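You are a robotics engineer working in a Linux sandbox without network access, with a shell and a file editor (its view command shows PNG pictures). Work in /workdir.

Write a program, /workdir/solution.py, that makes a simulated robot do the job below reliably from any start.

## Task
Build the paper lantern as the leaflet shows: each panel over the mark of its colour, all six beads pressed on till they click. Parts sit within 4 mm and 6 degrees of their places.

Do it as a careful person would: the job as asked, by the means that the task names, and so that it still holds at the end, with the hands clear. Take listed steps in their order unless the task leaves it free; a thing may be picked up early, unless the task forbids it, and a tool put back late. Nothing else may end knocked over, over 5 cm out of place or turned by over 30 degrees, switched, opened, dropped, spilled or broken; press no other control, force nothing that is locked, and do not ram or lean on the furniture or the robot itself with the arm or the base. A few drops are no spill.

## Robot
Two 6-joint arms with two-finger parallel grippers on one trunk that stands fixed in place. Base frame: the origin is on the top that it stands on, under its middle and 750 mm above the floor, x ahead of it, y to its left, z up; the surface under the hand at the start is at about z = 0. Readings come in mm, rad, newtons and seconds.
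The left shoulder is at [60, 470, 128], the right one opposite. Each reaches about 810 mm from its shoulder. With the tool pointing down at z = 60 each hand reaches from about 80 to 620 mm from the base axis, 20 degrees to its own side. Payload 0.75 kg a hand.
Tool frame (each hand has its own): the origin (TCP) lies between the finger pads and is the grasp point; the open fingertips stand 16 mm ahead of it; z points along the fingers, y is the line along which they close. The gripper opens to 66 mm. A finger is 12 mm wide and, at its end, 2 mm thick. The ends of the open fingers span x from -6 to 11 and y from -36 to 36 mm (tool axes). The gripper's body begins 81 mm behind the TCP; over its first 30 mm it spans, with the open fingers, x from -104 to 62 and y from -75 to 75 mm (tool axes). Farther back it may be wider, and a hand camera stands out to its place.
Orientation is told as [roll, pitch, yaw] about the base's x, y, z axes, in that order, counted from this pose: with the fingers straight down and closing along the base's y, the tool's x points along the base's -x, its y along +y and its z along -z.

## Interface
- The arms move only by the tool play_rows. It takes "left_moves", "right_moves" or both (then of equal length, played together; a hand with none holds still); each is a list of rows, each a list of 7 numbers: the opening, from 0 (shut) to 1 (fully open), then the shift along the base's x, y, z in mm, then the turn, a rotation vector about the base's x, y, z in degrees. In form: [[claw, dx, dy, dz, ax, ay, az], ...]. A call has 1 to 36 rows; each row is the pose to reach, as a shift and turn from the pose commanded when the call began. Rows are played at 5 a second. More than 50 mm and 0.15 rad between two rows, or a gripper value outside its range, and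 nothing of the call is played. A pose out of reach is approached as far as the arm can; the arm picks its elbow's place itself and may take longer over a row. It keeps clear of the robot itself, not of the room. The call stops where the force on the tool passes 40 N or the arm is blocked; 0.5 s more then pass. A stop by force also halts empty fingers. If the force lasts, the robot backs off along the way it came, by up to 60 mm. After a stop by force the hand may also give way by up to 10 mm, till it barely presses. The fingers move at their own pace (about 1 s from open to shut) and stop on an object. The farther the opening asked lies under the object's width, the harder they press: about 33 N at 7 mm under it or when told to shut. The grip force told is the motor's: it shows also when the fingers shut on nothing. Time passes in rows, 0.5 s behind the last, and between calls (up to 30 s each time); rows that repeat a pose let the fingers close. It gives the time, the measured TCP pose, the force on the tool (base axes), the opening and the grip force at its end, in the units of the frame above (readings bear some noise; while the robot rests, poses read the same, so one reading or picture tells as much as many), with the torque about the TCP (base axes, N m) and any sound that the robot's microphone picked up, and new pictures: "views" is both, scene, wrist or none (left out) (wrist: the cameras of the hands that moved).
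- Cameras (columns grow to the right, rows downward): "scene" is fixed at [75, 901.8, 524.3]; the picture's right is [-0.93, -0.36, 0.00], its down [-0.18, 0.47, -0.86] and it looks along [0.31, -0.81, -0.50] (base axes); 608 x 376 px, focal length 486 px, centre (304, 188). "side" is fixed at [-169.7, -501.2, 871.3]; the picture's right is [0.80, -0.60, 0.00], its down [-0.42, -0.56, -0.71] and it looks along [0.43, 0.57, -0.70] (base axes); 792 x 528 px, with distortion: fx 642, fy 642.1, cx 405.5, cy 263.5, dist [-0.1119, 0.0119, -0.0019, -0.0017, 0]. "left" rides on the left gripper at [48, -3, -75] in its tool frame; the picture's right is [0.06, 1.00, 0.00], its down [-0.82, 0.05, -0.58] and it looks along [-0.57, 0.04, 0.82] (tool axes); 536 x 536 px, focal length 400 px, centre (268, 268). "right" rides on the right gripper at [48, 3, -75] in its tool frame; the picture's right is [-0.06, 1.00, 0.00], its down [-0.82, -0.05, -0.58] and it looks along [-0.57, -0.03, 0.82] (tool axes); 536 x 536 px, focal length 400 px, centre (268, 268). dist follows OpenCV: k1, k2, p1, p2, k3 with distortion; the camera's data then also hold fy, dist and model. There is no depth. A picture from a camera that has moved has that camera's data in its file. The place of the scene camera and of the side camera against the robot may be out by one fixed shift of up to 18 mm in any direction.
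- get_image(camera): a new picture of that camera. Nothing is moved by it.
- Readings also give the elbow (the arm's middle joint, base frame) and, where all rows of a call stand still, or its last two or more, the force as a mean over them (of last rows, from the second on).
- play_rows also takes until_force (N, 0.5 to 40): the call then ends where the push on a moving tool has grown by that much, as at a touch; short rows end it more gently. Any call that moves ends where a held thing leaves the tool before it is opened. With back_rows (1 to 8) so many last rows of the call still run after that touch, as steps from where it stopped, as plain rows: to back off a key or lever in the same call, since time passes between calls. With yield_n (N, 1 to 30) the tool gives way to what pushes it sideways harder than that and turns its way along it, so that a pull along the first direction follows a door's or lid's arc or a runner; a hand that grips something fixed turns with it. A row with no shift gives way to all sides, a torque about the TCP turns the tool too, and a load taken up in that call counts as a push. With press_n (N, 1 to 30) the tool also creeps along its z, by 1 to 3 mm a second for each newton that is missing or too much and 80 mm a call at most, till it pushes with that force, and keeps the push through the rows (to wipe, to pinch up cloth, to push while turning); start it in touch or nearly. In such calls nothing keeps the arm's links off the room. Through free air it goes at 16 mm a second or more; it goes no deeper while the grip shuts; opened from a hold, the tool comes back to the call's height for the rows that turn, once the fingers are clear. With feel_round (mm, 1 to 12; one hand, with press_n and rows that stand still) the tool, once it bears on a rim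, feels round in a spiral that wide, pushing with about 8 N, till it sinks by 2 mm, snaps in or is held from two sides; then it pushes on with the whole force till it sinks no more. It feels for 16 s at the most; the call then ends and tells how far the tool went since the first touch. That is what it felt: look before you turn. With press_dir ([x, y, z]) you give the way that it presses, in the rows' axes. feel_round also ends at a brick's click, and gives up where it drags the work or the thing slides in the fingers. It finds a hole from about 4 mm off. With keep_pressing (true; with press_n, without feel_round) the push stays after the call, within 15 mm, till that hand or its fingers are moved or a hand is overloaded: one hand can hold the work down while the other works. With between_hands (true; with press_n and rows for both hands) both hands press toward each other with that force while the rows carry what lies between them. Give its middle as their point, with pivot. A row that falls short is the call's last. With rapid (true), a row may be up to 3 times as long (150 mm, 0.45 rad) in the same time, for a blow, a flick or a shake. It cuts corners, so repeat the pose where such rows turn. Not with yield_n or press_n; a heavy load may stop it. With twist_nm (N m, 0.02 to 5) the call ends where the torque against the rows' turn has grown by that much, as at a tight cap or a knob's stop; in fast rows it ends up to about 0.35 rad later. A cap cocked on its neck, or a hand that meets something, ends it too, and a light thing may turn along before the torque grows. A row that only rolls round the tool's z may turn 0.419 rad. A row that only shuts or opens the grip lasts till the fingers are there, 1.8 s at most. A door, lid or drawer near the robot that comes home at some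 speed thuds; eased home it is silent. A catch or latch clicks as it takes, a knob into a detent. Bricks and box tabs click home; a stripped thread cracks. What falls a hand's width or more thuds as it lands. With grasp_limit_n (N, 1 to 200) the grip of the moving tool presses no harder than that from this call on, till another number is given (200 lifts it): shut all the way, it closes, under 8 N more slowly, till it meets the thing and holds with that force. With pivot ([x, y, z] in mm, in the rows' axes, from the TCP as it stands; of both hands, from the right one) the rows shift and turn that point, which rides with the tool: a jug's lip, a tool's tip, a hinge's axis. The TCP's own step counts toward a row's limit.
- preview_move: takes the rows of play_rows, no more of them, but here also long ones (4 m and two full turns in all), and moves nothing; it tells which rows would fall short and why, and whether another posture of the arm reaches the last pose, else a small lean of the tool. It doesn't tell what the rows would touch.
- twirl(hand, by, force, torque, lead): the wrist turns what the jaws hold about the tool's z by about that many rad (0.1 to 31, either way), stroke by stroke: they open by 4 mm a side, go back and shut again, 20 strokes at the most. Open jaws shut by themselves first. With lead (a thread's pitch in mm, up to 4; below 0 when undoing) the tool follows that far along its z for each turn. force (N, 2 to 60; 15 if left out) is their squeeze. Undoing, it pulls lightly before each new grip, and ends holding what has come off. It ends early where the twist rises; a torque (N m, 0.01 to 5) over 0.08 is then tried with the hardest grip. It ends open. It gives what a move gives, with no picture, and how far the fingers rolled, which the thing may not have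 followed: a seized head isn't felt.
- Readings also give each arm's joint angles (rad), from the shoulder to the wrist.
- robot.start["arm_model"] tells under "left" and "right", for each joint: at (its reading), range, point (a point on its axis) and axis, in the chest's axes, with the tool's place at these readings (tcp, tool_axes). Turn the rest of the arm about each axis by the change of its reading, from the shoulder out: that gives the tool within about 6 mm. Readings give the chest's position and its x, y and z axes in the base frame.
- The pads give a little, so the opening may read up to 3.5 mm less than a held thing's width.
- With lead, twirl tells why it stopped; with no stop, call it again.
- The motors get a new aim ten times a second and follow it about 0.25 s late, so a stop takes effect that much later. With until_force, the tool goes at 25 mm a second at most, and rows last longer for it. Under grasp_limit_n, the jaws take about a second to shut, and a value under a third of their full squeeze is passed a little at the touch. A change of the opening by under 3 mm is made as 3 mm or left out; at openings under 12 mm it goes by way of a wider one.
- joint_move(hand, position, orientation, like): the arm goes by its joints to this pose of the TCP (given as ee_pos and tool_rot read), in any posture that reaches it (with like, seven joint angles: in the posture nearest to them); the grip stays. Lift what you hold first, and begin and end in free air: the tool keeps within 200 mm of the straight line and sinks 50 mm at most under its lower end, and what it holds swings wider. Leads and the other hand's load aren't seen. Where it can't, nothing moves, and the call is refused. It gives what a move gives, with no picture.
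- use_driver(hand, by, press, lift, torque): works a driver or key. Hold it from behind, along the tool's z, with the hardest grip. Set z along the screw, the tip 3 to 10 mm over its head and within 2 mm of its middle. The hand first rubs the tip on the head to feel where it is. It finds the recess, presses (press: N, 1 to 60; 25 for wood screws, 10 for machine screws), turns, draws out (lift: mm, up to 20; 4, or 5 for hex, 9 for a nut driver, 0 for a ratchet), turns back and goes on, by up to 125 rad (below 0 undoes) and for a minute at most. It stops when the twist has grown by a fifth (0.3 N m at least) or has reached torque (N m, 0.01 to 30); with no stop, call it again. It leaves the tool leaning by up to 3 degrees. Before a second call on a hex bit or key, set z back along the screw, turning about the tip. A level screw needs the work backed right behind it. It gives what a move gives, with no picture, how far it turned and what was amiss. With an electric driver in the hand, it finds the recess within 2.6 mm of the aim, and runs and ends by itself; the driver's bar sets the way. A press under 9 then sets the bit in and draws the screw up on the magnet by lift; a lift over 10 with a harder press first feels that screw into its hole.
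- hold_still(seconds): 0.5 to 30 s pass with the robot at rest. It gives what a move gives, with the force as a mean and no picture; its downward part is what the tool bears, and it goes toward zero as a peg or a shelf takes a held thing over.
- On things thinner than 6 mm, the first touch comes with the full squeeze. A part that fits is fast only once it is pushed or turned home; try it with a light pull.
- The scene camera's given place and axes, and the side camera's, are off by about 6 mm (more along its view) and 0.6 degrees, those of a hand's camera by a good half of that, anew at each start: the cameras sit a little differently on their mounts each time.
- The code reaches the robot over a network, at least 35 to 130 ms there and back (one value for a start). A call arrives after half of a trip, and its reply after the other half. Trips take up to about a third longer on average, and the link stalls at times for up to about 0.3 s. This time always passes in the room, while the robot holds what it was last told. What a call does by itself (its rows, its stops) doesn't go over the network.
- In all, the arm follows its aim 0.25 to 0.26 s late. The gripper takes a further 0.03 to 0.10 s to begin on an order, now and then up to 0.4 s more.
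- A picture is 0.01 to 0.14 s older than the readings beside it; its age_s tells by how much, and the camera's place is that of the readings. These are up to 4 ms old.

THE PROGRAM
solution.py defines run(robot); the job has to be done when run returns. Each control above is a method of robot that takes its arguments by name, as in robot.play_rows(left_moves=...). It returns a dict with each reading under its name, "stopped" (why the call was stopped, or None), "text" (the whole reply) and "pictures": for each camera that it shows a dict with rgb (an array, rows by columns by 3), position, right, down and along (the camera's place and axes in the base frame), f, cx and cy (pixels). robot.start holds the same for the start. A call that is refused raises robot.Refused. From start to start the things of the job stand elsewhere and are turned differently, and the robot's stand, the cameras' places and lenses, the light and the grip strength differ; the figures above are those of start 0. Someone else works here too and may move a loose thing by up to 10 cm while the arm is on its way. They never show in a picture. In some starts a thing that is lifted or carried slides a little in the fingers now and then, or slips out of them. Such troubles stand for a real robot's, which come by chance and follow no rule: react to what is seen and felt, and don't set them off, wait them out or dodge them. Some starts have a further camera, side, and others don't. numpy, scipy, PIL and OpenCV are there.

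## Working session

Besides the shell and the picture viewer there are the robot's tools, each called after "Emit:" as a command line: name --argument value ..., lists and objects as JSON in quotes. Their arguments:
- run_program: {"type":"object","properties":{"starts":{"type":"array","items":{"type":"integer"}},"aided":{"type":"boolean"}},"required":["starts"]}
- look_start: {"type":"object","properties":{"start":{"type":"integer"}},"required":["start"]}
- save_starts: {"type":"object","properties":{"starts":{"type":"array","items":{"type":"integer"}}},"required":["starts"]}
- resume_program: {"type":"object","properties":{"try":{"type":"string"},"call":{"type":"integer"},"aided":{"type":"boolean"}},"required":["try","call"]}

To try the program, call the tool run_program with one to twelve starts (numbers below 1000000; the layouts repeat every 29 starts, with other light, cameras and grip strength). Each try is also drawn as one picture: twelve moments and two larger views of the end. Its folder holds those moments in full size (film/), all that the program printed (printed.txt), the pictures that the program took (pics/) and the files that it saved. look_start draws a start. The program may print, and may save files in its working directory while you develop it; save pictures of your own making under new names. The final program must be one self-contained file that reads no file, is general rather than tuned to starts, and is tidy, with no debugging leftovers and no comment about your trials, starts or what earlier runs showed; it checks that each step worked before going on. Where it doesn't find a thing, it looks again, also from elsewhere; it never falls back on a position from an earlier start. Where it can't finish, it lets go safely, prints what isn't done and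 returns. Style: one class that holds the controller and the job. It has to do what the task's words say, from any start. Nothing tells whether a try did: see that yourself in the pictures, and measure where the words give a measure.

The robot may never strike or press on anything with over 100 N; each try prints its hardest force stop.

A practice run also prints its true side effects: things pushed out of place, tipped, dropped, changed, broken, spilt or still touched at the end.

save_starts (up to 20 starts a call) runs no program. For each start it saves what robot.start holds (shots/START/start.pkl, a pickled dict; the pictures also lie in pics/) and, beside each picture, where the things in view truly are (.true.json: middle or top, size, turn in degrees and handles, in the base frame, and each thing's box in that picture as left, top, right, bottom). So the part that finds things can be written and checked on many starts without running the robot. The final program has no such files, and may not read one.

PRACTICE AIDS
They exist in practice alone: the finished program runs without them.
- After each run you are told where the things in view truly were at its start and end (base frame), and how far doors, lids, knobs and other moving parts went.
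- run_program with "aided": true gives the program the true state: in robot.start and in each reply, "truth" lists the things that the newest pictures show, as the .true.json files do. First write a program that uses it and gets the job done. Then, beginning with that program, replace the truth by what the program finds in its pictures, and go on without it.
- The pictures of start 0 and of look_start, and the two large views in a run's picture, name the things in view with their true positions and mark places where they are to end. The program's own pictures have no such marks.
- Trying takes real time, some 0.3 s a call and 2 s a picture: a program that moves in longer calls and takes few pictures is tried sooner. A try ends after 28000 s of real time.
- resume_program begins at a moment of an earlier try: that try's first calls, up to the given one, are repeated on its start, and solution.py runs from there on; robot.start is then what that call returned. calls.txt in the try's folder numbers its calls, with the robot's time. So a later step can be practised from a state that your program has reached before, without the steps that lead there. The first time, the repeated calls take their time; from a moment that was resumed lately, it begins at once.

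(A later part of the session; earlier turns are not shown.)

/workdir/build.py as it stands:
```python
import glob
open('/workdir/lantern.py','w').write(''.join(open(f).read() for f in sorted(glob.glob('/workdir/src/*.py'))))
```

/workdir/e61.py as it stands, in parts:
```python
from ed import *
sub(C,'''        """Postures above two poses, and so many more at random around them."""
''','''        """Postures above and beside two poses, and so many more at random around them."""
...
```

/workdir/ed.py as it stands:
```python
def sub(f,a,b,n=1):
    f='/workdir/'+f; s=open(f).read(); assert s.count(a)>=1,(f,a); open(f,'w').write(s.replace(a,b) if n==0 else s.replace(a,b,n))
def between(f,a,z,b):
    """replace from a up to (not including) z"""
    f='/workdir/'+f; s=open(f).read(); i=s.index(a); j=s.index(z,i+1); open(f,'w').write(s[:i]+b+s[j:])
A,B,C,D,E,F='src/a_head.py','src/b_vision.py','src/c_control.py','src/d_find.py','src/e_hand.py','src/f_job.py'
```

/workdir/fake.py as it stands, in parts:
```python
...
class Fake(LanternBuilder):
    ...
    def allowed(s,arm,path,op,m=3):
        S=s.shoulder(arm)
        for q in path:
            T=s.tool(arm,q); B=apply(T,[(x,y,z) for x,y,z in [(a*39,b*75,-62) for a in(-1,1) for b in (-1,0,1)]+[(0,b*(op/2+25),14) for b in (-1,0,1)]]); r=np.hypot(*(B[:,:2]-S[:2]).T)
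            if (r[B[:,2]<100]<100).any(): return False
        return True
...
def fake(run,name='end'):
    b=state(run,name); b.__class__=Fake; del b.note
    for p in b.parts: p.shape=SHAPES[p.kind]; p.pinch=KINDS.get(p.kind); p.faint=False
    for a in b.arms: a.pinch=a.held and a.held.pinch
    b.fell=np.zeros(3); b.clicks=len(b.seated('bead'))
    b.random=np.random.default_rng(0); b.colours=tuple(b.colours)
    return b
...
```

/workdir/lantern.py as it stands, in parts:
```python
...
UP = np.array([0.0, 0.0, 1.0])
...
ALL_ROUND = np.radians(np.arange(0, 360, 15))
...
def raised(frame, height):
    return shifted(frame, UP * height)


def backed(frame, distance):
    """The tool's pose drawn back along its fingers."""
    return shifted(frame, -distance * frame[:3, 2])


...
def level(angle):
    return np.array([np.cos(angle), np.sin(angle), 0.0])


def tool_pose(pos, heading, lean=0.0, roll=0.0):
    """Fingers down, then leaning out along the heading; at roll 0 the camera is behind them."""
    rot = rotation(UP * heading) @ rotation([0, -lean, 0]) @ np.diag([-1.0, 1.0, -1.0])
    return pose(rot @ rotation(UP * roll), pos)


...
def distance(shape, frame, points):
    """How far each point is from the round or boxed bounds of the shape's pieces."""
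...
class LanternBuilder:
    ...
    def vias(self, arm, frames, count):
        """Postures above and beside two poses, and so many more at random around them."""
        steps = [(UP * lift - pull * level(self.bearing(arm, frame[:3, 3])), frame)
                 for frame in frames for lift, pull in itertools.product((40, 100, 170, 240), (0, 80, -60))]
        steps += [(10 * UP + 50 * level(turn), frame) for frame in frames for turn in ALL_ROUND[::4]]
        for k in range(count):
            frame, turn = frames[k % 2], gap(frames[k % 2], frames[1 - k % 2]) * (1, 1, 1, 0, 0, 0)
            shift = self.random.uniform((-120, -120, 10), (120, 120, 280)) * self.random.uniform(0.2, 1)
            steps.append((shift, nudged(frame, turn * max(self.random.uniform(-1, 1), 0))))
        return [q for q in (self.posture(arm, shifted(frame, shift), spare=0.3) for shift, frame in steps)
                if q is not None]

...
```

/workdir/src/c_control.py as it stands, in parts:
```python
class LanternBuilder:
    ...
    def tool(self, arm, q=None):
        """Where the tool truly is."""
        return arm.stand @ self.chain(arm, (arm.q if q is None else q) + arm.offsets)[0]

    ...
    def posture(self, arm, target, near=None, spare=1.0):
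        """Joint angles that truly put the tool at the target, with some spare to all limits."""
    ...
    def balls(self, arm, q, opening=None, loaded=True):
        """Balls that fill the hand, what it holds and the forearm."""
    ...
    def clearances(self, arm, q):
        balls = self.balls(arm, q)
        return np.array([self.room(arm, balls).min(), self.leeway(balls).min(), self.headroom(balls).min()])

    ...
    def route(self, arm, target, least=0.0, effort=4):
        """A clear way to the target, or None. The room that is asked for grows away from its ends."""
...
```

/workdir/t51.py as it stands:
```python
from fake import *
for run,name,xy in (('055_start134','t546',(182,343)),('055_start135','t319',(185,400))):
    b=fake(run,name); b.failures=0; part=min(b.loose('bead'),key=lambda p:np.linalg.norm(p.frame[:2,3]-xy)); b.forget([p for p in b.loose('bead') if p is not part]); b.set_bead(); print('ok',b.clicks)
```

```bash
cd /workdir && python3 - <<'E'
from ed import *
sub(C,'''        steps += [(10 * UP + 50 * level(turn), frame) for frame in frames for turn in ALL_ROUND[::4]]
''','')
sub(C,'Postures above and beside two poses','Postures above two poses')
E
python3 build.py; python3 unused.py lantern.py; awk 'length>120' lantern.py; timeout 500 python3 t51.py | tail -15; cat wrapper.py
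```

```text
unused def run
unused def __init__
attrs never read []
record fields never read []
default never used pose rot
default never used outline spacing
default never used viewpoint roll
default never used viewpoint rise
default never used look_at roll
default never used look_at rise
default never overridden hidden but
default never used fit frame
default never used fit reaches
default never used fit slack
rearranged bead 86 -> 90 cpu 9
rearranged bead 90 -> 0 cpu 3
ok 1
ok 2
import sys; sys.path.insert(0,'/workdir')
from devrun import *
def run(robot): main(robot)
```

```bash
cd /workdir && cp wrapper.py solution.py
```

```text
(no output)
```

Emit:
run_program --starts '[263,266,261,265,268,273,279,281]'

```text
start 263: the program ran to its end; ended at 872 s after 542 calls; force stops 0; side effects: none; picture: runs/078_start263/film.png
truly, at the start (base frame, mm): lantern base middle [285.0, 129.0, 20.0], turned -83.0 degrees; bamboo post middle [470.0, 455.0, 90.0], turned -90.0 degrees; bamboo post middle [470.0, 380.0, 90.0], turned -90.0 degrees; bamboo post middle [470.0, 305.0, 90.0], turned -90.0 degrees; bamboo post middle [410.0, 455.0, 90.0], turned -90.0 degrees; bamboo post middle [410.0, 380.0, 90.0], turned -90.0 degrees; bamboo post middle [410.0, 305.0, 90.0], turned -90.0 degrees; battery candle middle [215.0, 424.0, 42.0], turned 81.0 degrees; lantern roof middle [184.0, -151.0, 30.0], turned -151.0 degrees; red lantern panel middle [469.0, -110.0, 84.0], turned -87.0 degrees; yellow lantern panel middle [423.0, -113.0, 84.0], turned -87.0 degrees; green lantern panel middle [377.0, -115.0, 84.0], turned -87.0 degrees; red lantern panel middle [429.0, -202.0, 84.0], turned -87.0 degrees; yellow lantern panel middle [383.0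, -205.0, 84.0], turned -87.0 degrees; green lantern panel middle [475.0, -200.0, 84.0], turned -87.0 degrees; gold bead middle [272.0, 344.0, 18.0], turned -105.0 degrees
truly, at the end (base frame, mm): lantern base middle [285.0, 129.0, 20.0], turned -83.0 degrees; bamboo post middle [276.0, 210.0, 90.0], turned -140.0 degrees; bamboo post middle [352.0, 177.0, 90.0], turned -126.0 degrees; bamboo post middle [361.0, 97.0, 90.0], turned -143.0 degrees; bamboo post middle [210.0, 162.0, 90.0], turned -156.0 degrees; bamboo post middle [220.0, 80.0, 90.0], turned -139.0 degrees; bamboo post middle [295.0, 47.0, 90.0], turned -141.0 degrees; battery candle middle [285.0, 128.0, 66.0], turned -116.0 degrees; lantern roof middle [285.0, 129.0, 174.0], turned -143.0 degrees; red lantern panel middle [469.0, -110.0, 84.0], turned -87.0 degrees; yellow lantern panel middle [423.0, -113.0, 84.0], turned -87.0 degrees; green lantern panel middle [377.0, -115.0, 84.0], turned -87.0 degrees; red lantern panel middle [429.0, -202.0, 84.0], turned -87.0 degrees; yellow lantern panel middle [383.0, -205.0, 84.0], turned -87.0 degrees; green lantern panel middle [475.0, -200.0, 84.0], turned -87.0 degrees; gold bead middle [361.0, 97.0, 170.0], turned -136.0 degrees
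Trouble 156 the candle is not where it was
Trouble 475 the bead is not where it was
Trouble 537 the bead is not where it was
Trouble 538 no clear way
Trouble 539 no clear way
Not done: the beads, the panels, the clicks

start 266: the program ran to its end; ended at 1689 s after 2231 calls; force stops 0; side effects: none; picture: runs/078_start266/film.png
truly, at the start (base frame, mm): lantern base middle [293.0, 174.0, 20.0], turned -90.0 degrees; bamboo post middle [469.0, 503.0, 90.0], turned -90.0 degrees; bamboo post middle [469.0, 428.0, 90.0], turned -90.0 degrees; bamboo post middle [468.0, 353.0, 90.0], turned -90.0 degrees; bamboo post middle [409.0, 503.0, 90.0], turned -90.0 degrees; bamboo post middle [409.0, 428.0, 90.0], turned -90.0 degrees; bamboo post middle [408.0, 353.0, 90.0], turned -90.0 degrees; battery candle middle [201.0, 425.0, 42.0], turned -18.0 degrees; lantern roof middle [226.0, -87.0, 30.0], turned -18.0 degrees; red lantern panel middle [463.0, -56.0, 84.0], turned -92.0 degrees; yellow lantern panel middle [417.0, -55.0, 84.0], turned -92.0 degrees; green lantern panel middle [371.0, -54.0, 84.0], turned -92.0 degrees; red lantern panel middle [414.0, -145.0, 84.0], turned -92.0 degrees; yellow lantern panel middle [368.0, -144.0, 84.0], turned -92.0 degrees; green lantern panel middle [460.0, -146.0, 84.0], turned -92.0 degrees; gold bead middle [242.0, 502.0, 18.0], turned 59.0 degrees
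truly, at the end (base frame, mm): lantern base middle [293.0, 174.0, 20.0], turned -90.0 degrees; bamboo post middle [222.0, 216.0, 90.0], turned -160.0 degrees; bamboo post middle [221.0, 134.0, 90.0], turned -161.0 degrees; bamboo post middle [292.0, 91.0, 90.0], turned -161.0 degrees; bamboo post middle [294.0, 256.0, 90.0], turned -141.0 degrees; bamboo post middle [364.0, 214.0, 90.0], turned -120.0 degrees; bamboo post middle [363.0, 132.0, 90.0], turned -121.0 degrees; battery candle middle [293.0, 174.0, 66.0], turned 148.0 degrees; lantern roof middle [293.0, 174.0, 174.0], turned 29.0 degrees; red lantern panel middle [222.0, 174.0, 100.0], turned -90.0 degrees; yellow lantern panel middle [329.0, 235.0, 100.0], turned -30.0 degrees; green lantern panel middle [328.0, 112.0, 100.0], turned 29.0 degrees; red lantern panel middle [364.0, 173.0, 100.0], turned -90.0 degrees; yellow lantern panel middle [257.0, 113.0, 100.0], turned -30.0 degrees; green lantern panel middle [257.0, 236.0, 100.0], turned 29.0 degrees; gold bead middle [365.0, 213.0, 170.0], turned 8.0 degrees
Trouble 985 the bead has slipped out of the fingers
Trouble 1040 the fingers missed the bead
The lantern is built.

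start 261: the program ran to its end; ended at 2100 s after 4046 calls; force stops 0; side effects: none; picture: runs/078_start261/film.png
truly, at the start (base frame, mm): lantern base middle [234.0, 203.0, 20.0], turned -173.0 degrees; bamboo post middle [470.0, 505.0, 90.0], turned -90.0 degrees; bamboo post middle [470.0, 430.0, 90.0], turned -90.0 degrees; bamboo post middle [470.0, 355.0, 90.0], turned -90.0 degrees; bamboo post middle [410.0, 505.0, 90.0], turned -90.0 degrees; bamboo post middle [410.0, 430.0, 90.0], turned -90.0 degrees; bamboo post middle [410.0, 355.0, 90.0], turned -90.0 degrees; battery candle middle [300.0, 439.0, 42.0], turned -79.0 degrees; lantern roof middle [239.0, -147.0, 30.0], turned 104.0 degrees; red lantern panel middle [468.0, -69.0, 84.0], turned -90.0 degrees; yellow lantern panel middle [422.0, -69.0, 84.0], turned -90.0 degrees; green lantern panel middle [376.0, -69.0, 84.0], turned -90.0 degrees; red lantern panel middle [422.0, -159.0, 84.0], turned -90.0 degrees; yellow lantern panel middle [376.0, -159.0, 84.0], turned -90.0 degrees; green lantern panel middle [468.0, -159.0, 84.0], turned -90.0 degrees; gold bead middle [358.0, 330.0, 18.0], turned 153.0 degrees
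truly, at the end (base frame, mm): lantern base middle [233.0, 203.0, 20.0], turned -174.0 degrees; bamboo post middle [185.0, 269.0, 90.0], turned -144.0 degrees; bamboo post middle [151.0, 194.0, 90.0], turned -164.0 degrees; bamboo post middle [200.0, 128.0, 90.0], turned -164.0 degrees; bamboo post middle [266.0, 278.0, 90.0], turned -145.0 degrees; bamboo post middle [315.0, 212.0, 90.0], turned -126.0 degrees; bamboo post middle [282.0, 136.0, 90.0], turned -127.0 degrees; battery candle middle [234.0, 203.0, 66.0], turned -133.0 degrees; lantern roof middle [233.0, 203.0, 174.0], turned 126.0 degrees; red lantern panel middle [225.0, 274.0, 100.0], turned 6.0 degrees; yellow lantern panel middle [168.0, 232.0, 100.0], turned -113.0 degrees; green lantern panel middle [176.0, 162.0, 100.0], turned -54.0 degrees; red lantern panel middle [241.0, 133.0, 100.0], turned 6.0 degrees; yellow lantern panel middle [298.0, 174.0, 100.0], turned -113.0 degrees; green lantern panel middle [289.0, 245.0, 100.0], turned -54.0 degrees; gold bead middle [282.0, 136.0, 170.0], turned 102.0 degrees
Trouble 1961 no room to take the bead
The lantern is built.

start 265: the program ran to its end; ended at 1651 s after 1621 calls; force stops 0; side effects: none; picture: runs/078_start265/film.png
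truly, at the start (base frame, mm): lantern base middle [221.0, 70.0, 20.0], turned 11.0 degrees; bamboo post middle [470.0, 455.0, 90.0], turned -90.0 degrees; bamboo post middle [470.0, 380.0, 90.0], turned -90.0 degrees; bamboo post middle [470.0, 305.0, 90.0], turned -90.0 degrees; bamboo post middle [410.0, 455.0, 90.0], turned -90.0 degrees; bamboo post middle [410.0, 380.0, 90.0], turned -90.0 degrees; bamboo post middle [410.0, 305.0, 90.0], turned -90.0 degrees; battery candle middle [210.0, 282.0, 42.0], turned -98.0 degrees; lantern roof middle [253.0, -251.0, 30.0], turned 85.0 degrees; red lantern panel middle [469.0, -122.0, 84.0], turned -89.0 degrees; yellow lantern panel middle [423.0, -122.0, 84.0], turned -89.0 degrees; green lantern panel middle [377.0, -123.0, 84.0], turned -89.0 degrees; red lantern panel middle [424.0, -212.0, 84.0], turned -89.0 degrees; yellow lantern panel middle [378.0, -213.0, 84.0], turned -89.0 degrees; green lantern panel middle [470.0, -212.0, 84.0], turned -89.0 degrees; gold bead middle [362.0, 474.0, 18.0], turned -166.0 degrees
truly, at the end (base frame, mm): lantern base middle [220.0, 70.0, 20.0], turned 10.0 degrees; bamboo post middle [167.0, 133.0, 90.0], turned -159.0 degrees; bamboo post middle [139.0, 56.0, 90.0], turned -160.0 degrees; bamboo post middle [192.0, -7.0, 90.0], turned -160.0 degrees; bamboo post middle [248.0, 147.0, 90.0], turned -160.0 degrees; bamboo post middle [301.0, 85.0, 90.0], turned -140.0 degrees; bamboo post middle [273.0, 7.0, 90.0], turned -141.0 degrees; battery candle middle [220.0, 69.0, 66.0], turned -137.0 degrees; lantern roof middle [220.0, 70.0, 174.0], turned -110.0 degrees; red lantern panel middle [208.0, 140.0, 100.0], turned 10.0 degrees; yellow lantern panel middle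 [153.0, 95.0, 100.0], turned -109.0 degrees; green lantern panel middle [165.0, 25.0, 100.0], turned -50.0 degrees; red lantern panel middle [233.0, 0.0, 100.0], turned 10.0 degrees; yellow lantern panel middle [286.0, 45.0, 100.0], turned -109.0 degrees; green lantern panel middle [274.0, 117.0, 100.0], turned -50.0 degrees; gold bead middle [167.0, 133.0, 170.0], turned 121.0 degrees
The lantern is built.

start 268: the program ran to its end; ended at 1368 s after 738 calls; force stops 0; side effects: none; picture: runs/078_start268/film.png
truly, at the start (base frame, mm): lantern base middle [301.0, 127.0, 20.0], turned -90.0 degrees; bamboo post middle [470.0, 455.0, 90.0], turned -90.0 degrees; bamboo post middle [470.0, 380.0, 90.0], turned -90.0 degrees; bamboo post middle [470.0, 305.0, 90.0], turned -90.0 degrees; bamboo post middle [410.0, 455.0, 90.0], turned -90.0 degrees; bamboo post middle [410.0, 380.0, 90.0], turned -90.0 degrees; bamboo post middle [410.0, 305.0, 90.0], turned -90.0 degrees; battery candle middle [332.0, 347.0, 42.0], turned 4.0 degrees; lantern roof middle [181.0, -183.0, 30.0], turned 179.0 degrees; red lantern panel middle [479.0, -115.0, 84.0], turned -92.0 degrees; yellow lantern panel middle [433.0, -113.0, 84.0], turned -92.0 degrees; green lantern panel middle [387.0, -111.0, 84.0], turned -92.0 degrees; red lantern panel middle [429.0, -203.0, 84.0], turned -92.0 degrees; yellow lantern panel middle [383.0, -201.0, 84.0], turned -92.0 degrees; green lantern panel middle [475.0, -205.0, 84.0], turned -92.0 degrees; gold bead middle [286.0, 277.0, 18.0], turned 124.0 degrees
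truly, at the end (base frame, mm): lantern base middle [301.0, 127.0, 20.0], turned -90.0 degrees; bamboo post middle [230.0, 168.0, 90.0], turned -142.0 degrees; bamboo post middle [230.0, 86.0, 90.0], turned -148.0 degrees; bamboo post middle [300.0, 45.0, 90.0], turned -141.0 degrees; bamboo post middle [302.0, 208.0, 90.0], turned -139.0 degrees; bamboo post middle [373.0, 166.0, 90.0], turned -121.0 degrees; bamboo post middle [372.0, 85.0, 90.0], turned -120.0 degrees; battery candle middle [301.0, 126.0, 66.0], turned -50.0 degrees; lantern roof middle [301.0, 126.0, 174.0], turned -151.0 degrees; red lantern panel middle [230.0, 126.0, 100.0], turned -91.0 degrees; yellow lantern panel middle [338.0, 187.0, 100.0], turned -30.0 degrees; green lantern panel middle [336.0, 64.0, 100.0], turned 29.0 degrees; red lantern panel middle [372.0, 125.0, 100.0], turned -91.0 degrees; yellow lantern panel middle [266.0, 65.0, 100.0], turned -31.0 degrees; green lantern panel middle [267.0, 189.0, 100.0], turned 29.0 degrees; gold bead middle [372.0, 85.0, 170.0], turned 105.0 degrees
Trouble 686 the panel is not where it was
The lantern is built.

start 273: the program ran to its end; ended at 1548 s after 1273 calls; force stops 0; side effects: none; picture: runs/078_start273/film.png
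truly, at the start (base frame, mm): lantern base middle [295.0, 192.0, 20.0], turned -88.0 degrees; bamboo post middle [470.0, 505.0, 90.0], turned -90.0 degrees; bamboo post middle [470.0, 430.0, 90.0], turned -90.0 degrees; bamboo post middle [470.0, 355.0, 90.0], turned -90.0 degrees; bamboo post middle [410.0, 505.0, 90.0], turned -90.0 degrees; bamboo post middle [410.0, 430.0, 90.0], turned -90.0 degrees; bamboo post middle [410.0, 355.0, 90.0], turned -90.0 degrees; battery candle middle [290.0, 438.0, 42.0], turned -21.0 degrees; lantern roof middle [224.0, -154.0, 30.0], turned 170.0 degrees; red lantern panel middle [481.0, -59.0, 84.0], turned -88.0 degrees; yellow lantern panel middle [435.0, -60.0, 84.0], turned -88.0 degrees; green lantern panel middle [389.0, -62.0, 84.0], turned -88.0 degrees; red lantern panel middle [438.0, -150.0, 84.0], turned -88.0 degrees; yellow lantern panel middle [392.0, -152.0, 84.0], turned -88.0 degrees; green lantern panel middle [484.0, -149.0, 84.0], turned -88.0 degrees; gold bead middle [177.0, 513.0, 9.0], turned 95.0 degrees
truly, at the end (base frame, mm): lantern base middle [296.0, 192.0, 20.0], turned -89.0 degrees; bamboo post middle [224.0, 232.0, 90.0], turned -139.0 degrees; bamboo post middle [226.0, 150.0, 90.0], turned -140.0 degrees; bamboo post middle [298.0, 110.0, 90.0], turned -137.0 degrees; bamboo post middle [295.0, 274.0, 90.0], turned -139.0 degrees; bamboo post middle [366.0, 233.0, 90.0], turned -139.0 degrees; bamboo post middle [368.0, 152.0, 90.0], turned -117.0 degrees; battery candle middle [296.0, 192.0, 66.0], turned -79.0 degrees; lantern roof middle [296.0, 192.0, 174.0], turned -149.0 degrees; red lantern panel middle [226.0, 191.0, 100.0], turned -90.0 degrees; yellow lantern panel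 middle [330.0, 255.0, 100.0], turned -30.0 degrees; green lantern panel middle [333.0, 132.0, 100.0], turned 31.0 degrees; red lantern panel middle [368.0, 193.0, 100.0], turned -90.0 degrees; yellow lantern panel middle [262.0, 131.0, 100.0], turned -29.0 degrees; green lantern panel middle [260.0, 253.0, 100.0], turned 31.0 degrees; gold bead middle [226.0, 150.0, 170.0], turned -147.0 degrees
The lantern is built.

start 279: the program ran to its end; ended at 1453 s after 801 calls; force stops 0; side effects: none; picture: runs/078_start279/film.png
truly, at the start (base frame, mm): lantern base middle [240.0, 178.0, 20.0], turned 101.0 degrees; bamboo post middle [464.0, 507.0, 90.0], turned -90.0 degrees; bamboo post middle [463.0, 432.0, 90.0], turned -90.0 degrees; bamboo post middle [463.0, 357.0, 90.0], turned -90.0 degrees; bamboo post middle [404.0, 507.0, 90.0], turned -90.0 degrees; bamboo post middle [403.0, 432.0, 90.0], turned -90.0 degrees; bamboo post middle [403.0, 357.0, 90.0], turned -90.0 degrees; battery candle middle [213.0, 398.0, 42.0], turned 138.0 degrees; lantern roof middle [262.0, -93.0, 30.0], turned 5.0 degrees; red lantern panel middle [489.0, -35.0, 84.0], turned -90.0 degrees; yellow lantern panel middle [443.0, -35.0, 84.0], turned -90.0 degrees; green lantern panel middle [397.0, -35.0, 84.0], turned -90.0 degrees; red lantern panel middle [443.0, -125.0, 84.0], turned -90.0 degrees; yellow lantern panel middle [397.0, -125.0, 84.0], turned -90.0 degrees; green lantern panel middle [489.0, -125.0, 84.0], turned -90.0 degrees; gold bead middle [424.0, 470.0, 18.0], turned 121.0 degrees
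truly, at the end (base frame, mm): lantern base middle [240.0, 178.0, 20.0], turned 101.0 degrees; bamboo post middle [224.0, 258.0, 90.0], turned -129.0 degrees; bamboo post middle [301.0, 231.0, 90.0], turned -129.0 degrees; bamboo post middle [317.0, 151.0, 90.0], turned -124.0 degrees; bamboo post middle [162.0, 205.0, 90.0], turned -149.0 degrees; bamboo post middle [178.0, 124.0, 90.0], turned -169.0 degrees; bamboo post middle [255.0, 97.0, 90.0], turned -140.0 degrees; battery candle middle [239.0, 177.0, 66.0], turned -168.0 degrees; lantern roof middle [240.0, 178.0, 174.0], turned 41.0 degrees; red lantern panel middle [170.0, 164.0, 100.0], turned -79.0 degrees; yellow lantern panel middle [263.0, 245.0, 100.0], turned -18.0 degrees; green lantern panel middle [287.0, 125.0, 100.0], turned -139.0 degrees; red lantern panel middle [309.0, 191.0, 100.0], turned -80.0 degrees; yellow lantern panel middle [217.0, 111.0, 100.0], turned -19.0 degrees; green lantern panel middle [193.0, 231.0, 100.0], turned -139.0 degrees; gold bead middle [224.0, 258.0, 170.0], turned 33.0 degrees
The lantern is built.

start 281: the program ran to its end; ended at 1410 s after 844 calls; force stops 0; side effects: none; picture: runs/078_start281/film.png
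truly, at the start (base frame, mm): lantern base middle [261.0, 172.0, 20.0], turned 81.0 degrees; bamboo post middle [470.0, 505.0, 90.0], turned -90.0 degrees; bamboo post middle [470.0, 430.0, 90.0], turned -90.0 degrees; bamboo post middle [470.0, 355.0, 90.0], turned -90.0 degrees; bamboo post middle [410.0, 505.0, 90.0], turned -90.0 degrees; bamboo post middle [410.0, 430.0, 90.0], turned -90.0 degrees; bamboo post middle [410.0, 355.0, 90.0], turned -90.0 degrees; battery candle middle [210.0, 407.0, 42.0], turned 163.0 degrees; lantern roof middle [281.0, -124.0, 30.0], turned -91.0 degrees; red lantern panel middle [486.0, -84.0, 84.0], turned -91.0 degrees; yellow lantern panel middle [440.0, -82.0, 84.0], turned -91.0 degrees; green lantern panel middle [394.0, -81.0, 84.0], turned -91.0 degrees; red lantern panel middle [438.0, -172.0, 84.0], turned -91.0 degrees; yellow lantern panel middle [392.0, -171.0, 84.0], turned -91.0 degrees; green lantern panel middle [484.0, -173.0, 84.0], turned -91.0 degrees; gold bead middle [306.0, 559.0, 9.0], turned 173.0 degrees
truly, at the end (base frame, mm): lantern base middle [261.0, 172.0, 20.0], turned 81.0 degrees; bamboo post middle [197.0, 224.0, 90.0], turned -150.0 degrees; bamboo post middle [184.0, 144.0, 90.0], turned -162.0 degrees; bamboo post middle [247.0, 91.0, 90.0], turned -150.0 degrees; bamboo post middle [274.0, 253.0, 90.0], turned -129.0 degrees; bamboo post middle [338.0, 201.0, 90.0], turned -109.0 degrees; bamboo post middle [324.0, 120.0, 90.0], turned -129.0 degrees; battery candle middle [262.0, 172.0, 66.0], turned -131.0 degrees; lantern roof middle [261.0, 173.0, 174.0], turned -99.0 degrees; red lantern panel middle [191.0, 184.0, 100.0], turned -99.0 degrees; yellow lantern panel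 middle [305.0, 227.0, 100.0], turned -38.0 degrees; green lantern panel middle [286.0, 106.0, 100.0], turned 21.0 degrees; red lantern panel middle [331.0, 161.0, 100.0], turned -99.0 degrees; yellow lantern panel middle [215.0, 118.0, 100.0], turned -38.0 degrees; green lantern panel middle [235.0, 239.0, 100.0], turned 21.0 degrees; gold bead middle [274.0, 253.0, 170.0], turned 14.0 degrees
Trouble 262 the bead is not where it was
The lantern is built.
```

```bash
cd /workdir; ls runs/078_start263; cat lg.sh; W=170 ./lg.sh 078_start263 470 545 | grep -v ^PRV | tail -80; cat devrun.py
```

```text
calls.txt
dbg.txt
end.pkl
film
film.png
lantern_used.py
pics
printed.txt
s00.pkl
s01.pkl
s02.pkl
s03.pkl
s04.pkl
s05.pkl
s06.pkl
s07.pkl
s08.pkl
s09.pkl
s10.pkl
s11.pkl
s12.pkl
solution.py
t156.pkl
t475.pkl
t537.pkl
t538.pkl
t539.pkl
views.pkl
#!/bin/bash
# lg.sh RUN FROM TO [exclude-regex]
awk -v a=$2 -v b=$3 '{n=$1; if(n=="EVT"||n=="PRV") n=$2; gsub(/\[/,"",n); if(n+0>=a && n+0<=b) print}' /workdir/runs/$1/dbg.txt | grep -v "${4:-CHECKPOINT}" | sed 's/ t[0-9]* v/ v/; s/  */ /g' | cut -c1-${W:-125}
[475 v107] identify bead False [283. 513.7 5. ] tilt 0
[475 v107] TROUBLE the bead is not where it was take_upright:1793 < set_bead:1884 < build:2126
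[478 v107] grip left 66.0 -> 65.7 0.2
[496 v113] fit board 6 share 0.77 good 344 [-0. 0. -0.7] [-0.4 -2.4 -0.1]
[502 v116] identify bead True [346.8 496.6 10.9] tilt 98
[502 v116] plan left bead [347. 497. 11.] score -8.4 lean 50 cpu 2.2
[505 v117] locate take bead 1 share 0.44 good 26 [-0.1 0.1 -0. ] [-0.8 -1.7 -0.2]
[509 v117] settle 0.61 in 4
[510 v117] slide lag [0. 0.3 0.5] [1.1, 0.4, 1.4] open 26.6
[511 v117] grip left 0 -> 16.7 32.8
[514 v118] locate check_hold bead 1 share 0.74 good 27 [1.8 1.4 0. ] [-1.6 1. -2.4]
[514 v118] hold bead [-0. 2.4 -0.2] [-0.3 0.4 2.6] open 16.7 z 17.2
[515 v118] settle 2.06 in 1
[516 v118] slide lag [-0.2 0.4 0.6] [1.4, -0.9, 5.9] open 16.7
[517 v118] grip left 27.0 -> 27.0 0.0
[537 v118] identify bead False [324.2 299.1 7.8] tilt 0
[537 v118] TROUBLE the bead is not where it was take_upright:1793 < set_bead:1884 < build:2126
[538 v118] TROUBLE no clear way travel:1061 < go:1067 < park:1297 < recover:2095 < build:2122
[539 v118] TROUBLE no clear way travel:1061 < go:1067 < park:1297 < recover:2095 < build:2122
[541 v118] grip left 66.0 -> 65.7 0.1
"""dev wrapper: logging + checkpoints"""
import sys, pickle, numpy as np, time, traceback, shutil
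import lantern
from lantern import *
np.set_printoptions(suppress=True,linewidth=170,precision=2)
def repinch(p): return next((q for q in [*KINDS.values(),EDGE,TAB_ENDS,SIDES] if p is not None and q.width==p.width and q.spread==p.spread),p)
class Spy:
    def __init__(s,r): s._r=r; s.start=r.start; s.Refused=r.Refused; s.calls=0; s.truth=r.start.get('truth'); s.events=[]
    def __getattr__(s,n):
        f=getattr(s._r,n)
        def g(**k):
            s.calls+=1; o=f(**k)
            if o.get('truth'): s.truth=o['truth']
            extra=[l for l in o['text'].split('\n') if not l.startswith(('left_','right_','time','chest','taken','pictures')) and 'joints allow' not in l]
            extra=[l for l in extra if not l.startswith('stops so far')]
            if n=='preview_move' and 'fall short' in o['text']: s.say('PRV',s.calls,len(list(k.values())[0]),o['text'][21:110].replace('\n',' '))
            if n!='preview_move' and (o.get('stopped') or extra): s.events.append((s.calls,o.get('stopped'),extra)); s.say('EVT',s.calls,o.get('time'),o.get('stopped'),extra)
            return o
        return g
    def say(s,*a):
        with open('dbg.txt','a') as f: print(*a,file=f)
class Dev(LanternBuilder):
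    def __init__(s,robot,state=None):
        shutil.copy('/workdir/lantern.py','lantern_used.py')
        r=Spy(robot); s.views=[]
        if state is None and robot.start['time']>0:
            import glob,os
            for f in sorted(glob.glob('/workdir/runs/*/*.pkl'),reverse=True):
                if os.path.basename(f) in('views.pkl','log.pkl') or f<'/workdir/runs/014': continue
                d=pickle.load(open(f,'rb'))['reply']
                if abs(d['time']-robot.start['time'])<1.2 and np.allclose(d['left_ee_pos'],robot.start['left_ee_pos'],atol=2.5) and np.allclose(d['right_ee_pos'],robot.start['right_ee_pos'],atol=2.5): state=f[14:]; break
            assert state,'no checkpoint'
        if state is None: super().__init__(r)
        else:
            s.__dict__.update(pickle.load(open('/workdir/runs/'+state,'rb'))); s.robot=r; r.calls=s.calls0; s.views=[]; s.read(robot.start)
            s.random=np.random.default_rng(0); s.clicks=s.__dict__.get('clicks',len(s.seated('bead'))); s.failures=s.__dict__.get('failures',0); s.doubted=False; s.decoys=s.__dict__.get("decoys",[]); s.colours=s.colours and tuple(s.colours)
            for p in s.parts: p.shape=SHAPES[p.kind]; p.origin=getattr(p,"origin",p.frame); p.faint=getattr(p,"faint",False); p.pinch=repinch(getattr(p,"pinch",KINDS.get(p.kind)))
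            for a in s.arms: a.pinch=repinch(getattr(a,"pinch",a.held and a.held.pinch))
            s.fell=s.__dict__.get("fell",np.zeros(3)); s.troubles=(RuntimeError,ValueError,cv2.error,robot.Refused)
    def note(s,*a): s.robot.say(f"[{s.robot.calls} t{s.reply['time']:.0f} v{len(s.views)}]",*[np.round(x,2) if isinstance(x,(float,np.ndarray,np.floating)) else x for x in a])
    def look(s,arm):
        v=super().look(arm); w=dict(v); w['arm']=None; w['hand']=arm.name; w['soft']=None; w['free']=np.packbits(v['free']); w['truth']=s.robot.truth; w['call']=s.robot.calls; w['tool']=s.tool(arm); w['opening']=arm.opening; w['parts']=[(p.kind,p.frame) for p in s.parts]; w['held']=[(a.held.kind,s.tool(a)@a.hold) for a in s.arms if a.held]; s.views.append(w); v['n']=len(s.views)-1; return v
    quiet=False
    def fit(s,part,views,frame=None,*a,**k):
        f=super().fit(part,views,frame,*a,**k)
        if part is not None and not s.quiet:
            g=gap(part.frame,f.frame); s.note('  fit',part.kind,len(views),'share %.2f good %.0f'%(f.share,f.good),np.degrees(g[:3]).round(1),g[3:].round(1))
        return f
    def hush(s,name,*a,**k):
        q=s.quiet; s.quiet=True
        try: return getattr(LanternBuilder,name)(s,*a,**k)
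        finally: s.quiet=q
    def identify(s,part,*a,**k):
        r=s.hush('identify',part,*a,**k); s.note('identify',part.kind,r,part.frame[:3,3].round(1),'tilt %.0f'%tilt_of(part.frame)); return r
    def identify_fallen(s,arm,part,spot):
        r=s.hush('identify_fallen',arm,part,spot); s.note('identify_fallen',arm.name,spot.round(),r,apply(part.frame,KINDS[part.kind].middle*UP).round(),part.frame[:3,2],[(t['centre'],t['yaw'],t.get('tilt')) for t in s.truth(part.colour or part.kind) if t.get('tilt',0)>10]); return r
    def sight_base(s,v): r=s.hush('sight_base',v); return r or bool(s.note('NO BASE'))
    def sight_roof(s,v,*a): r=s.hush('sight_roof',v,*a); return r or bool(s.note('NO ROOF'))
    def settle(s,arm,*a,**k):
        c=s.robot.calls; m=super().settle(arm,*a,**k); s.note('  settle %.2f in %d'%(m,s.robot.calls-c)); return m
    def slide(s,arm,target,*a,**k):
        r=super().slide(arm,target,*a,**k)
        if k.get('touching'): s.note('  slide lag',(s.tool(arm)-target)[:3,3].round(1),s.reply[arm.name+'_ft_force'],'open',arm.opening)
        return r
    def glide(s,arm,tools,*a,**k):
        r=super().glide(arm,tools,*a,**k); s.note('  glide',r,(s.tool(arm)-tools[-1])[:3,3].round(1),'lag %.1f'%(arm.held.frame[2,3]-tools[-1][2,3]),s.reply[arm.name+'_ft_force'],'open',arm.opening); return r
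    def push(s,arm,force,*a):
        T=[s.tool(arm)]; send=s.send; Fs=[]
        def spy(*a,**k): r=send(*a,**k); T.append(s.tool(arm)); Fs.append(s.reply[arm.name+'_ft_force']); return r
        s.send=spy
        try: super().push(arm,force,*a)
        finally: del s.send
        R=rotation(-UP*s.bearing(arm,T[0][:3,3])); d=[(R@(apply(t,FINGERTIP)-apply(T[0],FINGERTIP))).round(1) for t in T]
        s.note('  push',force,'load',d[1],(R@Fs[0]).round(),'after',d[-1],'open',arm.opening)
    def grip(s,arm,w,**k):
        r=super().grip(arm,w,**k); s.note('  grip',arm.name,w,'->',r,s.reply[arm.name+'_grasp_force']); return r
    def plan(s,arm,part,*a,**k):
        t=time.process_time(); r=super().plan(arm,part,*a,**k); r[1] is None and part.kind=='panel' or s.note('plan',arm.name,part.kind,part.frame[:3,3].round(),'score %.1f'%r[0],'lean',r[1] is not None and round(180-tilt_of(r[1])),'cpu %.1f'%(time.process_time()-t)); return r
    def report(s,trouble): s.note('TROUBLE',trouble,where(traceback.format_exc())); print('Trouble',s.robot.calls,trouble); s.failures+=1; s.mark('t%d'%s.robot.calls); s.failures+=4*(s.failures>=4)
    def missing(s):
        n=sum(p.seat is not None for p in s.parts)
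        if n!=s.__dict__.get('done',-1): s.done=n; s.mark('s%02d'%n); pickle.dump(s.views,open('views.pkl','wb'))
        return super().missing()
    def check_hold(s,arm,views):
        old=arm.hold; super().check_hold(arm,views); d=arm.hold@inverse(old)
        s.note('  hold',arm.held.kind,np.degrees(rotvec(d)).round(1),(apply(d,(0,0,12))-(0,0,12)).round(1),'open',arm.opening,'z %.1f'%inverse(arm.hold)[2,3])
    def locate(s,part,views,*a,**k):
        f=s.hush('locate',part,views,*a,**k); g=gap(part.frame,f.frame)
        s.note('  locate',sys._getframe(1).f_code.co_name,part.kind,len(views),'share %.2f good %.0f'%(f.share,f.good),np.degrees(g[:3]).round(1),g[3:].round(1)); return f
    def go(s,arm,target):
        q=s.posture(arm,target); c=[s.clearances(arm,x)[0] for x in (arm.q,q) if x is not None]
        if min(c)<2: s.note('TIGHT',sys._getframe(1).f_code.co_name,np.array(c))
        return super().go(arm,target)
    def truth(s,name): return [t for t in s.robot.truth or [] if name in t['name']]
    def mark(s,name):
        s.calls0=s.robot.calls; s.note('CHECKPOINT',name)
        pickle.dump({k:v for k,v in s.__dict__.items() if k not in('robot','views','troubles')},open(name+'.pkl','wb'))
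    def dump(s):
        s.mark('end'); pickle.dump(s.views,open('views.pkl','wb'))
def where(tb): return ' < '.join(reversed([l.split(' in ')[-1].strip()+':'+l.split('line ')[1].split(',')[0] for l in tb.split('\n') if l.startswith('  File') and 'devrun' not in l]))
def main(robot,f=lambda b:b.build(),state=None,cls=Dev):
    b=cls(robot,state)
    try: f(b)
    except Exception: tb=traceback.format_exc(); print(tb[-120:]); b.note(' < '.join(reversed([l.split(' in ')[-1].strip()+':'+l.split('line ')[1].split(',')[0] for l in tb.split('\n') if l.startswith('  File')])),tb.split('\n')[-2])
    finally: b.dump()

class Dropper(Dev):
    """practice only: lets the held part fall during a chosen move. drops = [(caller name, hand, kind, share of the move)]"""
    drops=[]
    def send(s,arm,commands):
        names=[]; f=sys._getframe(1)
        while f: names.append(f.f_code.co_name); f=f.f_back
        if Dropper.drops and arm.held and len(commands)>4 :
            name,hand,kind,share,*least=Dropper.drops[0]
            if name in names and hand==arm.name and kind==arm.held.kind and not s.other(arm).held and len(s.seated(kind))>=sum(least):
                Dropper.drops.pop(0); held=arm.held
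                super().send(arm,commands[:max(1,int(len(commands)*share))])
                s.note('LET FALL',kind,held.frame[:3,3].round(),'tilt %.0f'%tilt_of(held.frame))
                arm.held=None; s.grip(arm,arm.pinch.spread); s.grip(arm,0); arm.held=held; s.check_grip(arm)
        return super().send(arm,commands)
def dropping(robot,drops,f=lambda b:b.build(),state=None):
    Dropper.drops=list(drops); main(robot,f,state,Dropper)
def until(n):
    """build till so many parts are seated"""
    def f(b):
        m=b.missing
        b.missing=lambda: m() if sum(p.seat is not None for p in b.parts)<n else []
        b.finish=lambda: None
        b.failures=0
        b.mark=lambda name: None
        b.build()
    return f
```

View /workdir/runs/078_start263/film.png

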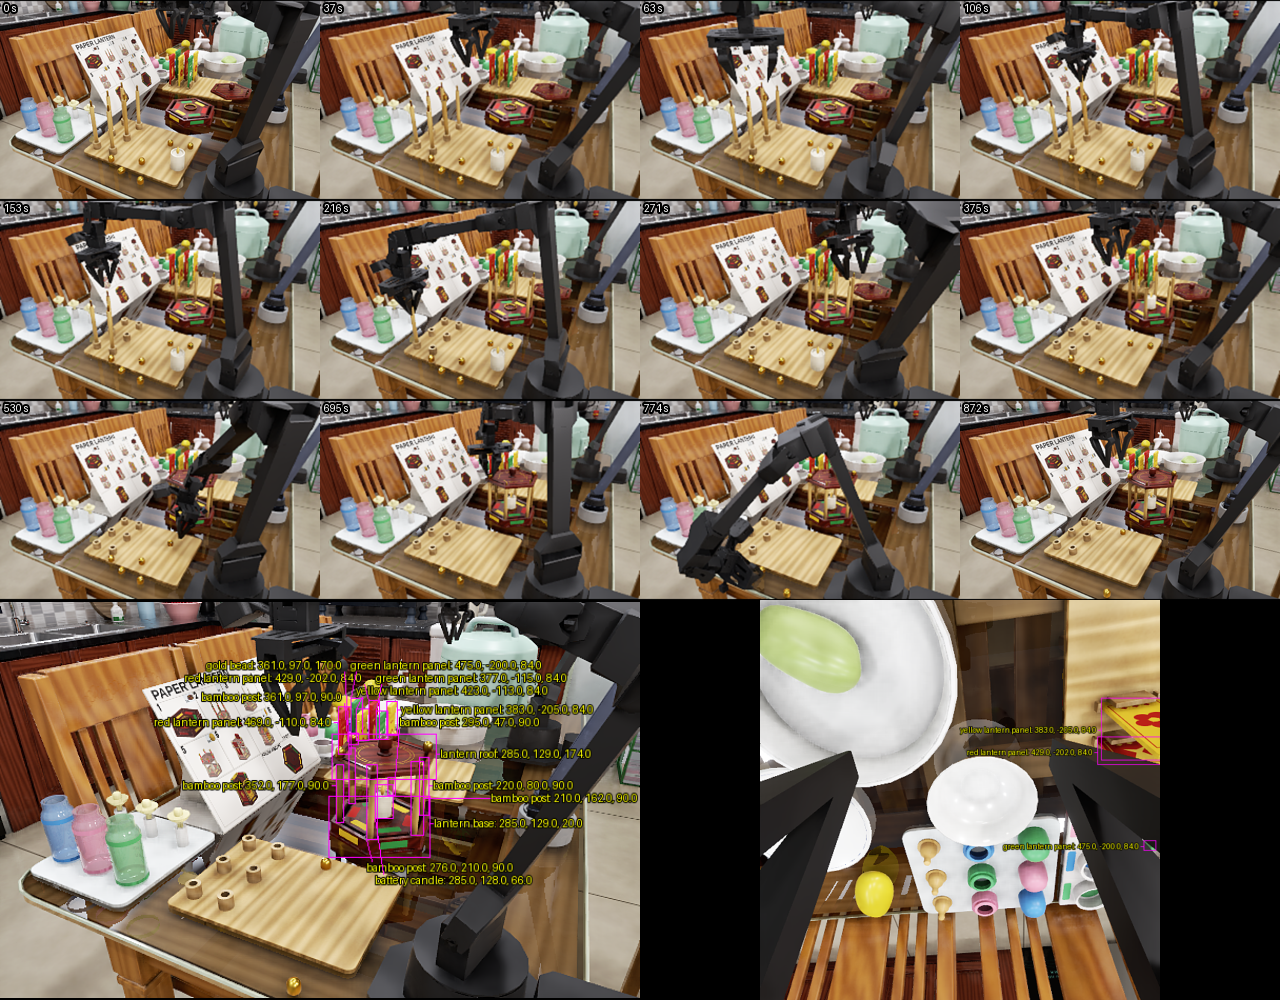

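```bash
cd /workdir && cat fake.py; cat > t90.py <<'E'
from fake import *
b=fake('078_start263','t537'); a=b.left; T=b.tool(a); print(T[:3,3].round(),T[:3,2].round(2),T[:3,1].round(2),a.q,b.base.frame[:3,3], b.allowed(a,[a.q],27))
B=b.balls(a,a.q); print(sorted((round((distance(p.shape,p.frame,B[:,:3])-B[:,3]).min()),p.kind) for p in b.parts)[:5])
S=backed(T,-45)
for name,F in [('up%d'%k,raised(T,k)) for k in (20,40,60,100,170)]+[('seat up%d'%k,raised(S,k)) for k in (0,20,35,60,100,170)]:
    q=b.posture(a,F,spare=.3); print(name,q is not None and (b.clearances(a,q).round(),b.allowed(a,[q],27),q.round(2)))
a.q=b.posture(a,raised(S,35))
for e in (2,3,3,3,4): print(e,b.route(a,tool_pose((300,400,300),0.),0,e) is not None)
E
python3 t90.py; grep -E "TROUBLE|TIGHT" runs/078_start2*/dbg.txt | cut -c1-200
```

```text
"""kinematic dry run: perfect arm, no pictures (fits return the belief)"""
from dev import *
from lantern import *
import time, traceback
class Fake(LanternBuilder):
    t=0; clicks=0
    def note(s,*a): print('  ',*a)
    def send(s,arm,cmds,**k):
        s.t+=len(cmds)+3; arm.command=cmds[-1]; arm.q=cmds[-1]-arm.sag-arm.lead; arm.opening=max(arm.claw*66,s.width(arm))
        if arm.held: arm.held.frame=s.tool(arm)@arm.hold
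        return True
    def width(s,arm):
        if arm.claw>0: return 0
        tip=apply(s.tool(arm),(0,0,10)); p=min([p for p in s.parts if p.kind in KINDS],key=lambda p:distance(p.shape,p.frame,tip[None])[0]); return (arm.pinch if arm.held else p.pinch).width-1.5
    def settle(s,arm,target,*a,**k):
        q=s.posture(arm,target,arm.q,spare=0.)
        if q is None: raise RuntimeError('settle out of reach')
        arm.lead=np.zeros(6); s.send(arm,[q+arm.sag]*20); return 0
    def look(s,arm): return {'cam':s.camera(arm),'arm':arm,'q':arm.q,'f':400}
    def fit(s,part,views,frame=None,*a,**k): return Record(frame=part.frame if frame is None else frame,share=.8,good=200,looked=200)
    def push(s,*a): s.clicks+=1
    def let_bead_go(s,arm): pass
    def is_shown(s,*a): return True
    def allowed(s,arm,path,op,m=3):
        S=s.shoulder(arm)
        for q in path:
            T=s.tool(arm,q); B=apply(T,[(x,y,z) for x,y,z in [(a*39,b*75,-62) for a in(-1,1) for b in (-1,0,1)]+[(0,b*(op/2+25),14) for b in (-1,0,1)]]); r=np.hypot(*(B[:,:2]-S[:2]).T)
            if (r[B[:,2]<100]<100).any(): return False
        return True
    def identify(s,part):
        n=len(s.see(s.left,apply(part.frame,9*UP),(150,0,12),(150,-60,42),(150,60,42)))
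        if n<3: print('only',n,'views')
        return True
    def report(s,t): s.failures+=1; print('TROUBLE',t,' < '.join(reversed([l.split(' in ')[-1].strip() for l in traceback.format_exc().split('\n') if l.startswith('  File')])))
    def sight_base(s,v): return True
    def take(s,arm,p,g,*a):
        if g is None:
            c=apply(p.frame,9*UP); print('no grasp',p.kind,c.round(),'r',round(np.hypot(c[0]-60,c[1]-470)),p.frame[:3,2].round(2),sorted((round(distance(q.shape,q.frame,c[None])[0]),q.kind) for q in s.parts if q is not p)[:4])
        super().take(arm,p,g,*a)
    def rearrange(s,p): t=tilt_of(p.frame); c=time.process_time(); super().rearrange(p); print('rearranged',p.kind,round(t),'->',round(tilt_of(p.frame)),'cpu %.0f'%(time.process_time()-c))
def fake(run,name='end'):
    b=state(run,name); b.__class__=Fake; del b.note
    for p in b.parts: p.shape=SHAPES[p.kind]; p.pinch=KINDS.get(p.kind); p.faint=False
    for a in b.arms: a.pinch=a.held and a.held.pinch
    b.fell=np.zeros(3); b.clicks=len(b.seated('bead'))
    b.random=np.random.default_rng(0); b.colours=tuple(b.colours)
    return b
def _go(s,arm,target):
    try: LanternBuilder.go(s,arm,target)
    except RuntimeError:
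        q=s.posture(arm,target); print('GO FAIL',arm.name,s.tool(arm)[:3,3],target[:3,3],s.clearances(arm,arm.q),q is not None and s.clearances(arm,q),arm.q,q); raise
Fake.go=_go
[331. 291.  66.] [-0.53  0.53 -0.67] [ 0.71  0.7  -0.01] [ 0.65  0.57  1.52 -0.13  1.9  -0.14] [291.73 127.89   0.17] True
[(15, 'post'), (15, 'roof'), (25, 'bead'), (26, 'post'), (27, 'bead')]
up20 (array([-5., 57., 41.]), True, array([ 0.65,  0.54,  1.51, -0.13,  1.95, -0.15]))
up40 (array([-16.,  57.,  61.]), True, array([ 0.65,  0.51,  1.48, -0.14,  2.01, -0.15]))
up60 (array([ 2., 57., 81.]), True, array([ 0.65,  0.49,  1.46, -0.14,  2.06, -0.16]))
up100 False
up170 False
seat up0 (array([11., 80., -9.]), True, array([ 0.64,  0.54,  1.71, -0.14,  1.75, -0.13]))
seat up20 (array([11., 80., 11.]), True, array([ 0.64,  0.5 ,  1.7 , -0.14,  1.8 , -0.14]))
seat up35 (array([11., 80., 26.]), True, array([ 0.64,  0.47,  1.69, -0.14,  1.84, -0.14]))
seat up60 (array([-6., 80., 51.]), True, array([ 0.64,  0.43,  1.66, -0.14,  1.91, -0.15]))
seat up100 (array([12., 80., 91.]), True, array([ 0.64,  0.37,  1.61, -0.15,  2.02, -0.17]))
seat up170 False
2 False
3 True
3 True
3 True
4 True
runs/078_start261/dbg.txt:[1961 t581 v82] TROUBLE no room to take the bead take:1565 < rearrange:1786 < take_upright:1797 < set_bead:1884 < build:2126
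runs/078_start263/dbg.txt:[156 t263 v43] TROUBLE the candle is not where it was take_upright:1793 < set_candle:1857 < build:2126
runs/078_start263/dbg.txt:[475 t720 v107] TROUBLE the bead is not where it was take_upright:1793 < set_bead:1884 < build:2126
runs/078_start263/dbg.txt:[537 t797 v118] TROUBLE the bead is not where it was take_upright:1793 < set_bead:1884 < build:2126
runs/078_start263/dbg.txt:[538 t860 v118] TROUBLE no clear way travel:1061 < go:1067 < park:1297 < recover:2095 < build:2122
runs/078_start263/dbg.txt:[539 t863 v118] TROUBLE no clear way travel:1061 < go:1067 < park:1297 < recover:2095 < build:2122
runs/078_start266/dbg.txt:[985 t720 v92] TROUBLE the bead has slipped out of the fingers check_grip:1037 < send:1025 < follow:1047 < slide:1074 < take:1579 < rearrange:1786 < take_upright:1797 < set_b
runs/078_start266/dbg.txt:[1040 t766 v103] TROUBLE the fingers missed the bead close_on:1589 < take:1578 < rearrange:1786 < take_upright:1797 < set_bead:1884 < build:2126
runs/078_start268/dbg.txt:[686 t1251 v153] TROUBLE the panel is not where it was take:1576 < take_panel:1975 < set_panel:1931 < build:2126
runs/078_start281/dbg.txt:[262 t434 v66] TROUBLE the bead is not where it was take_upright:1793 < set_bead:1884 < build:2126
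```

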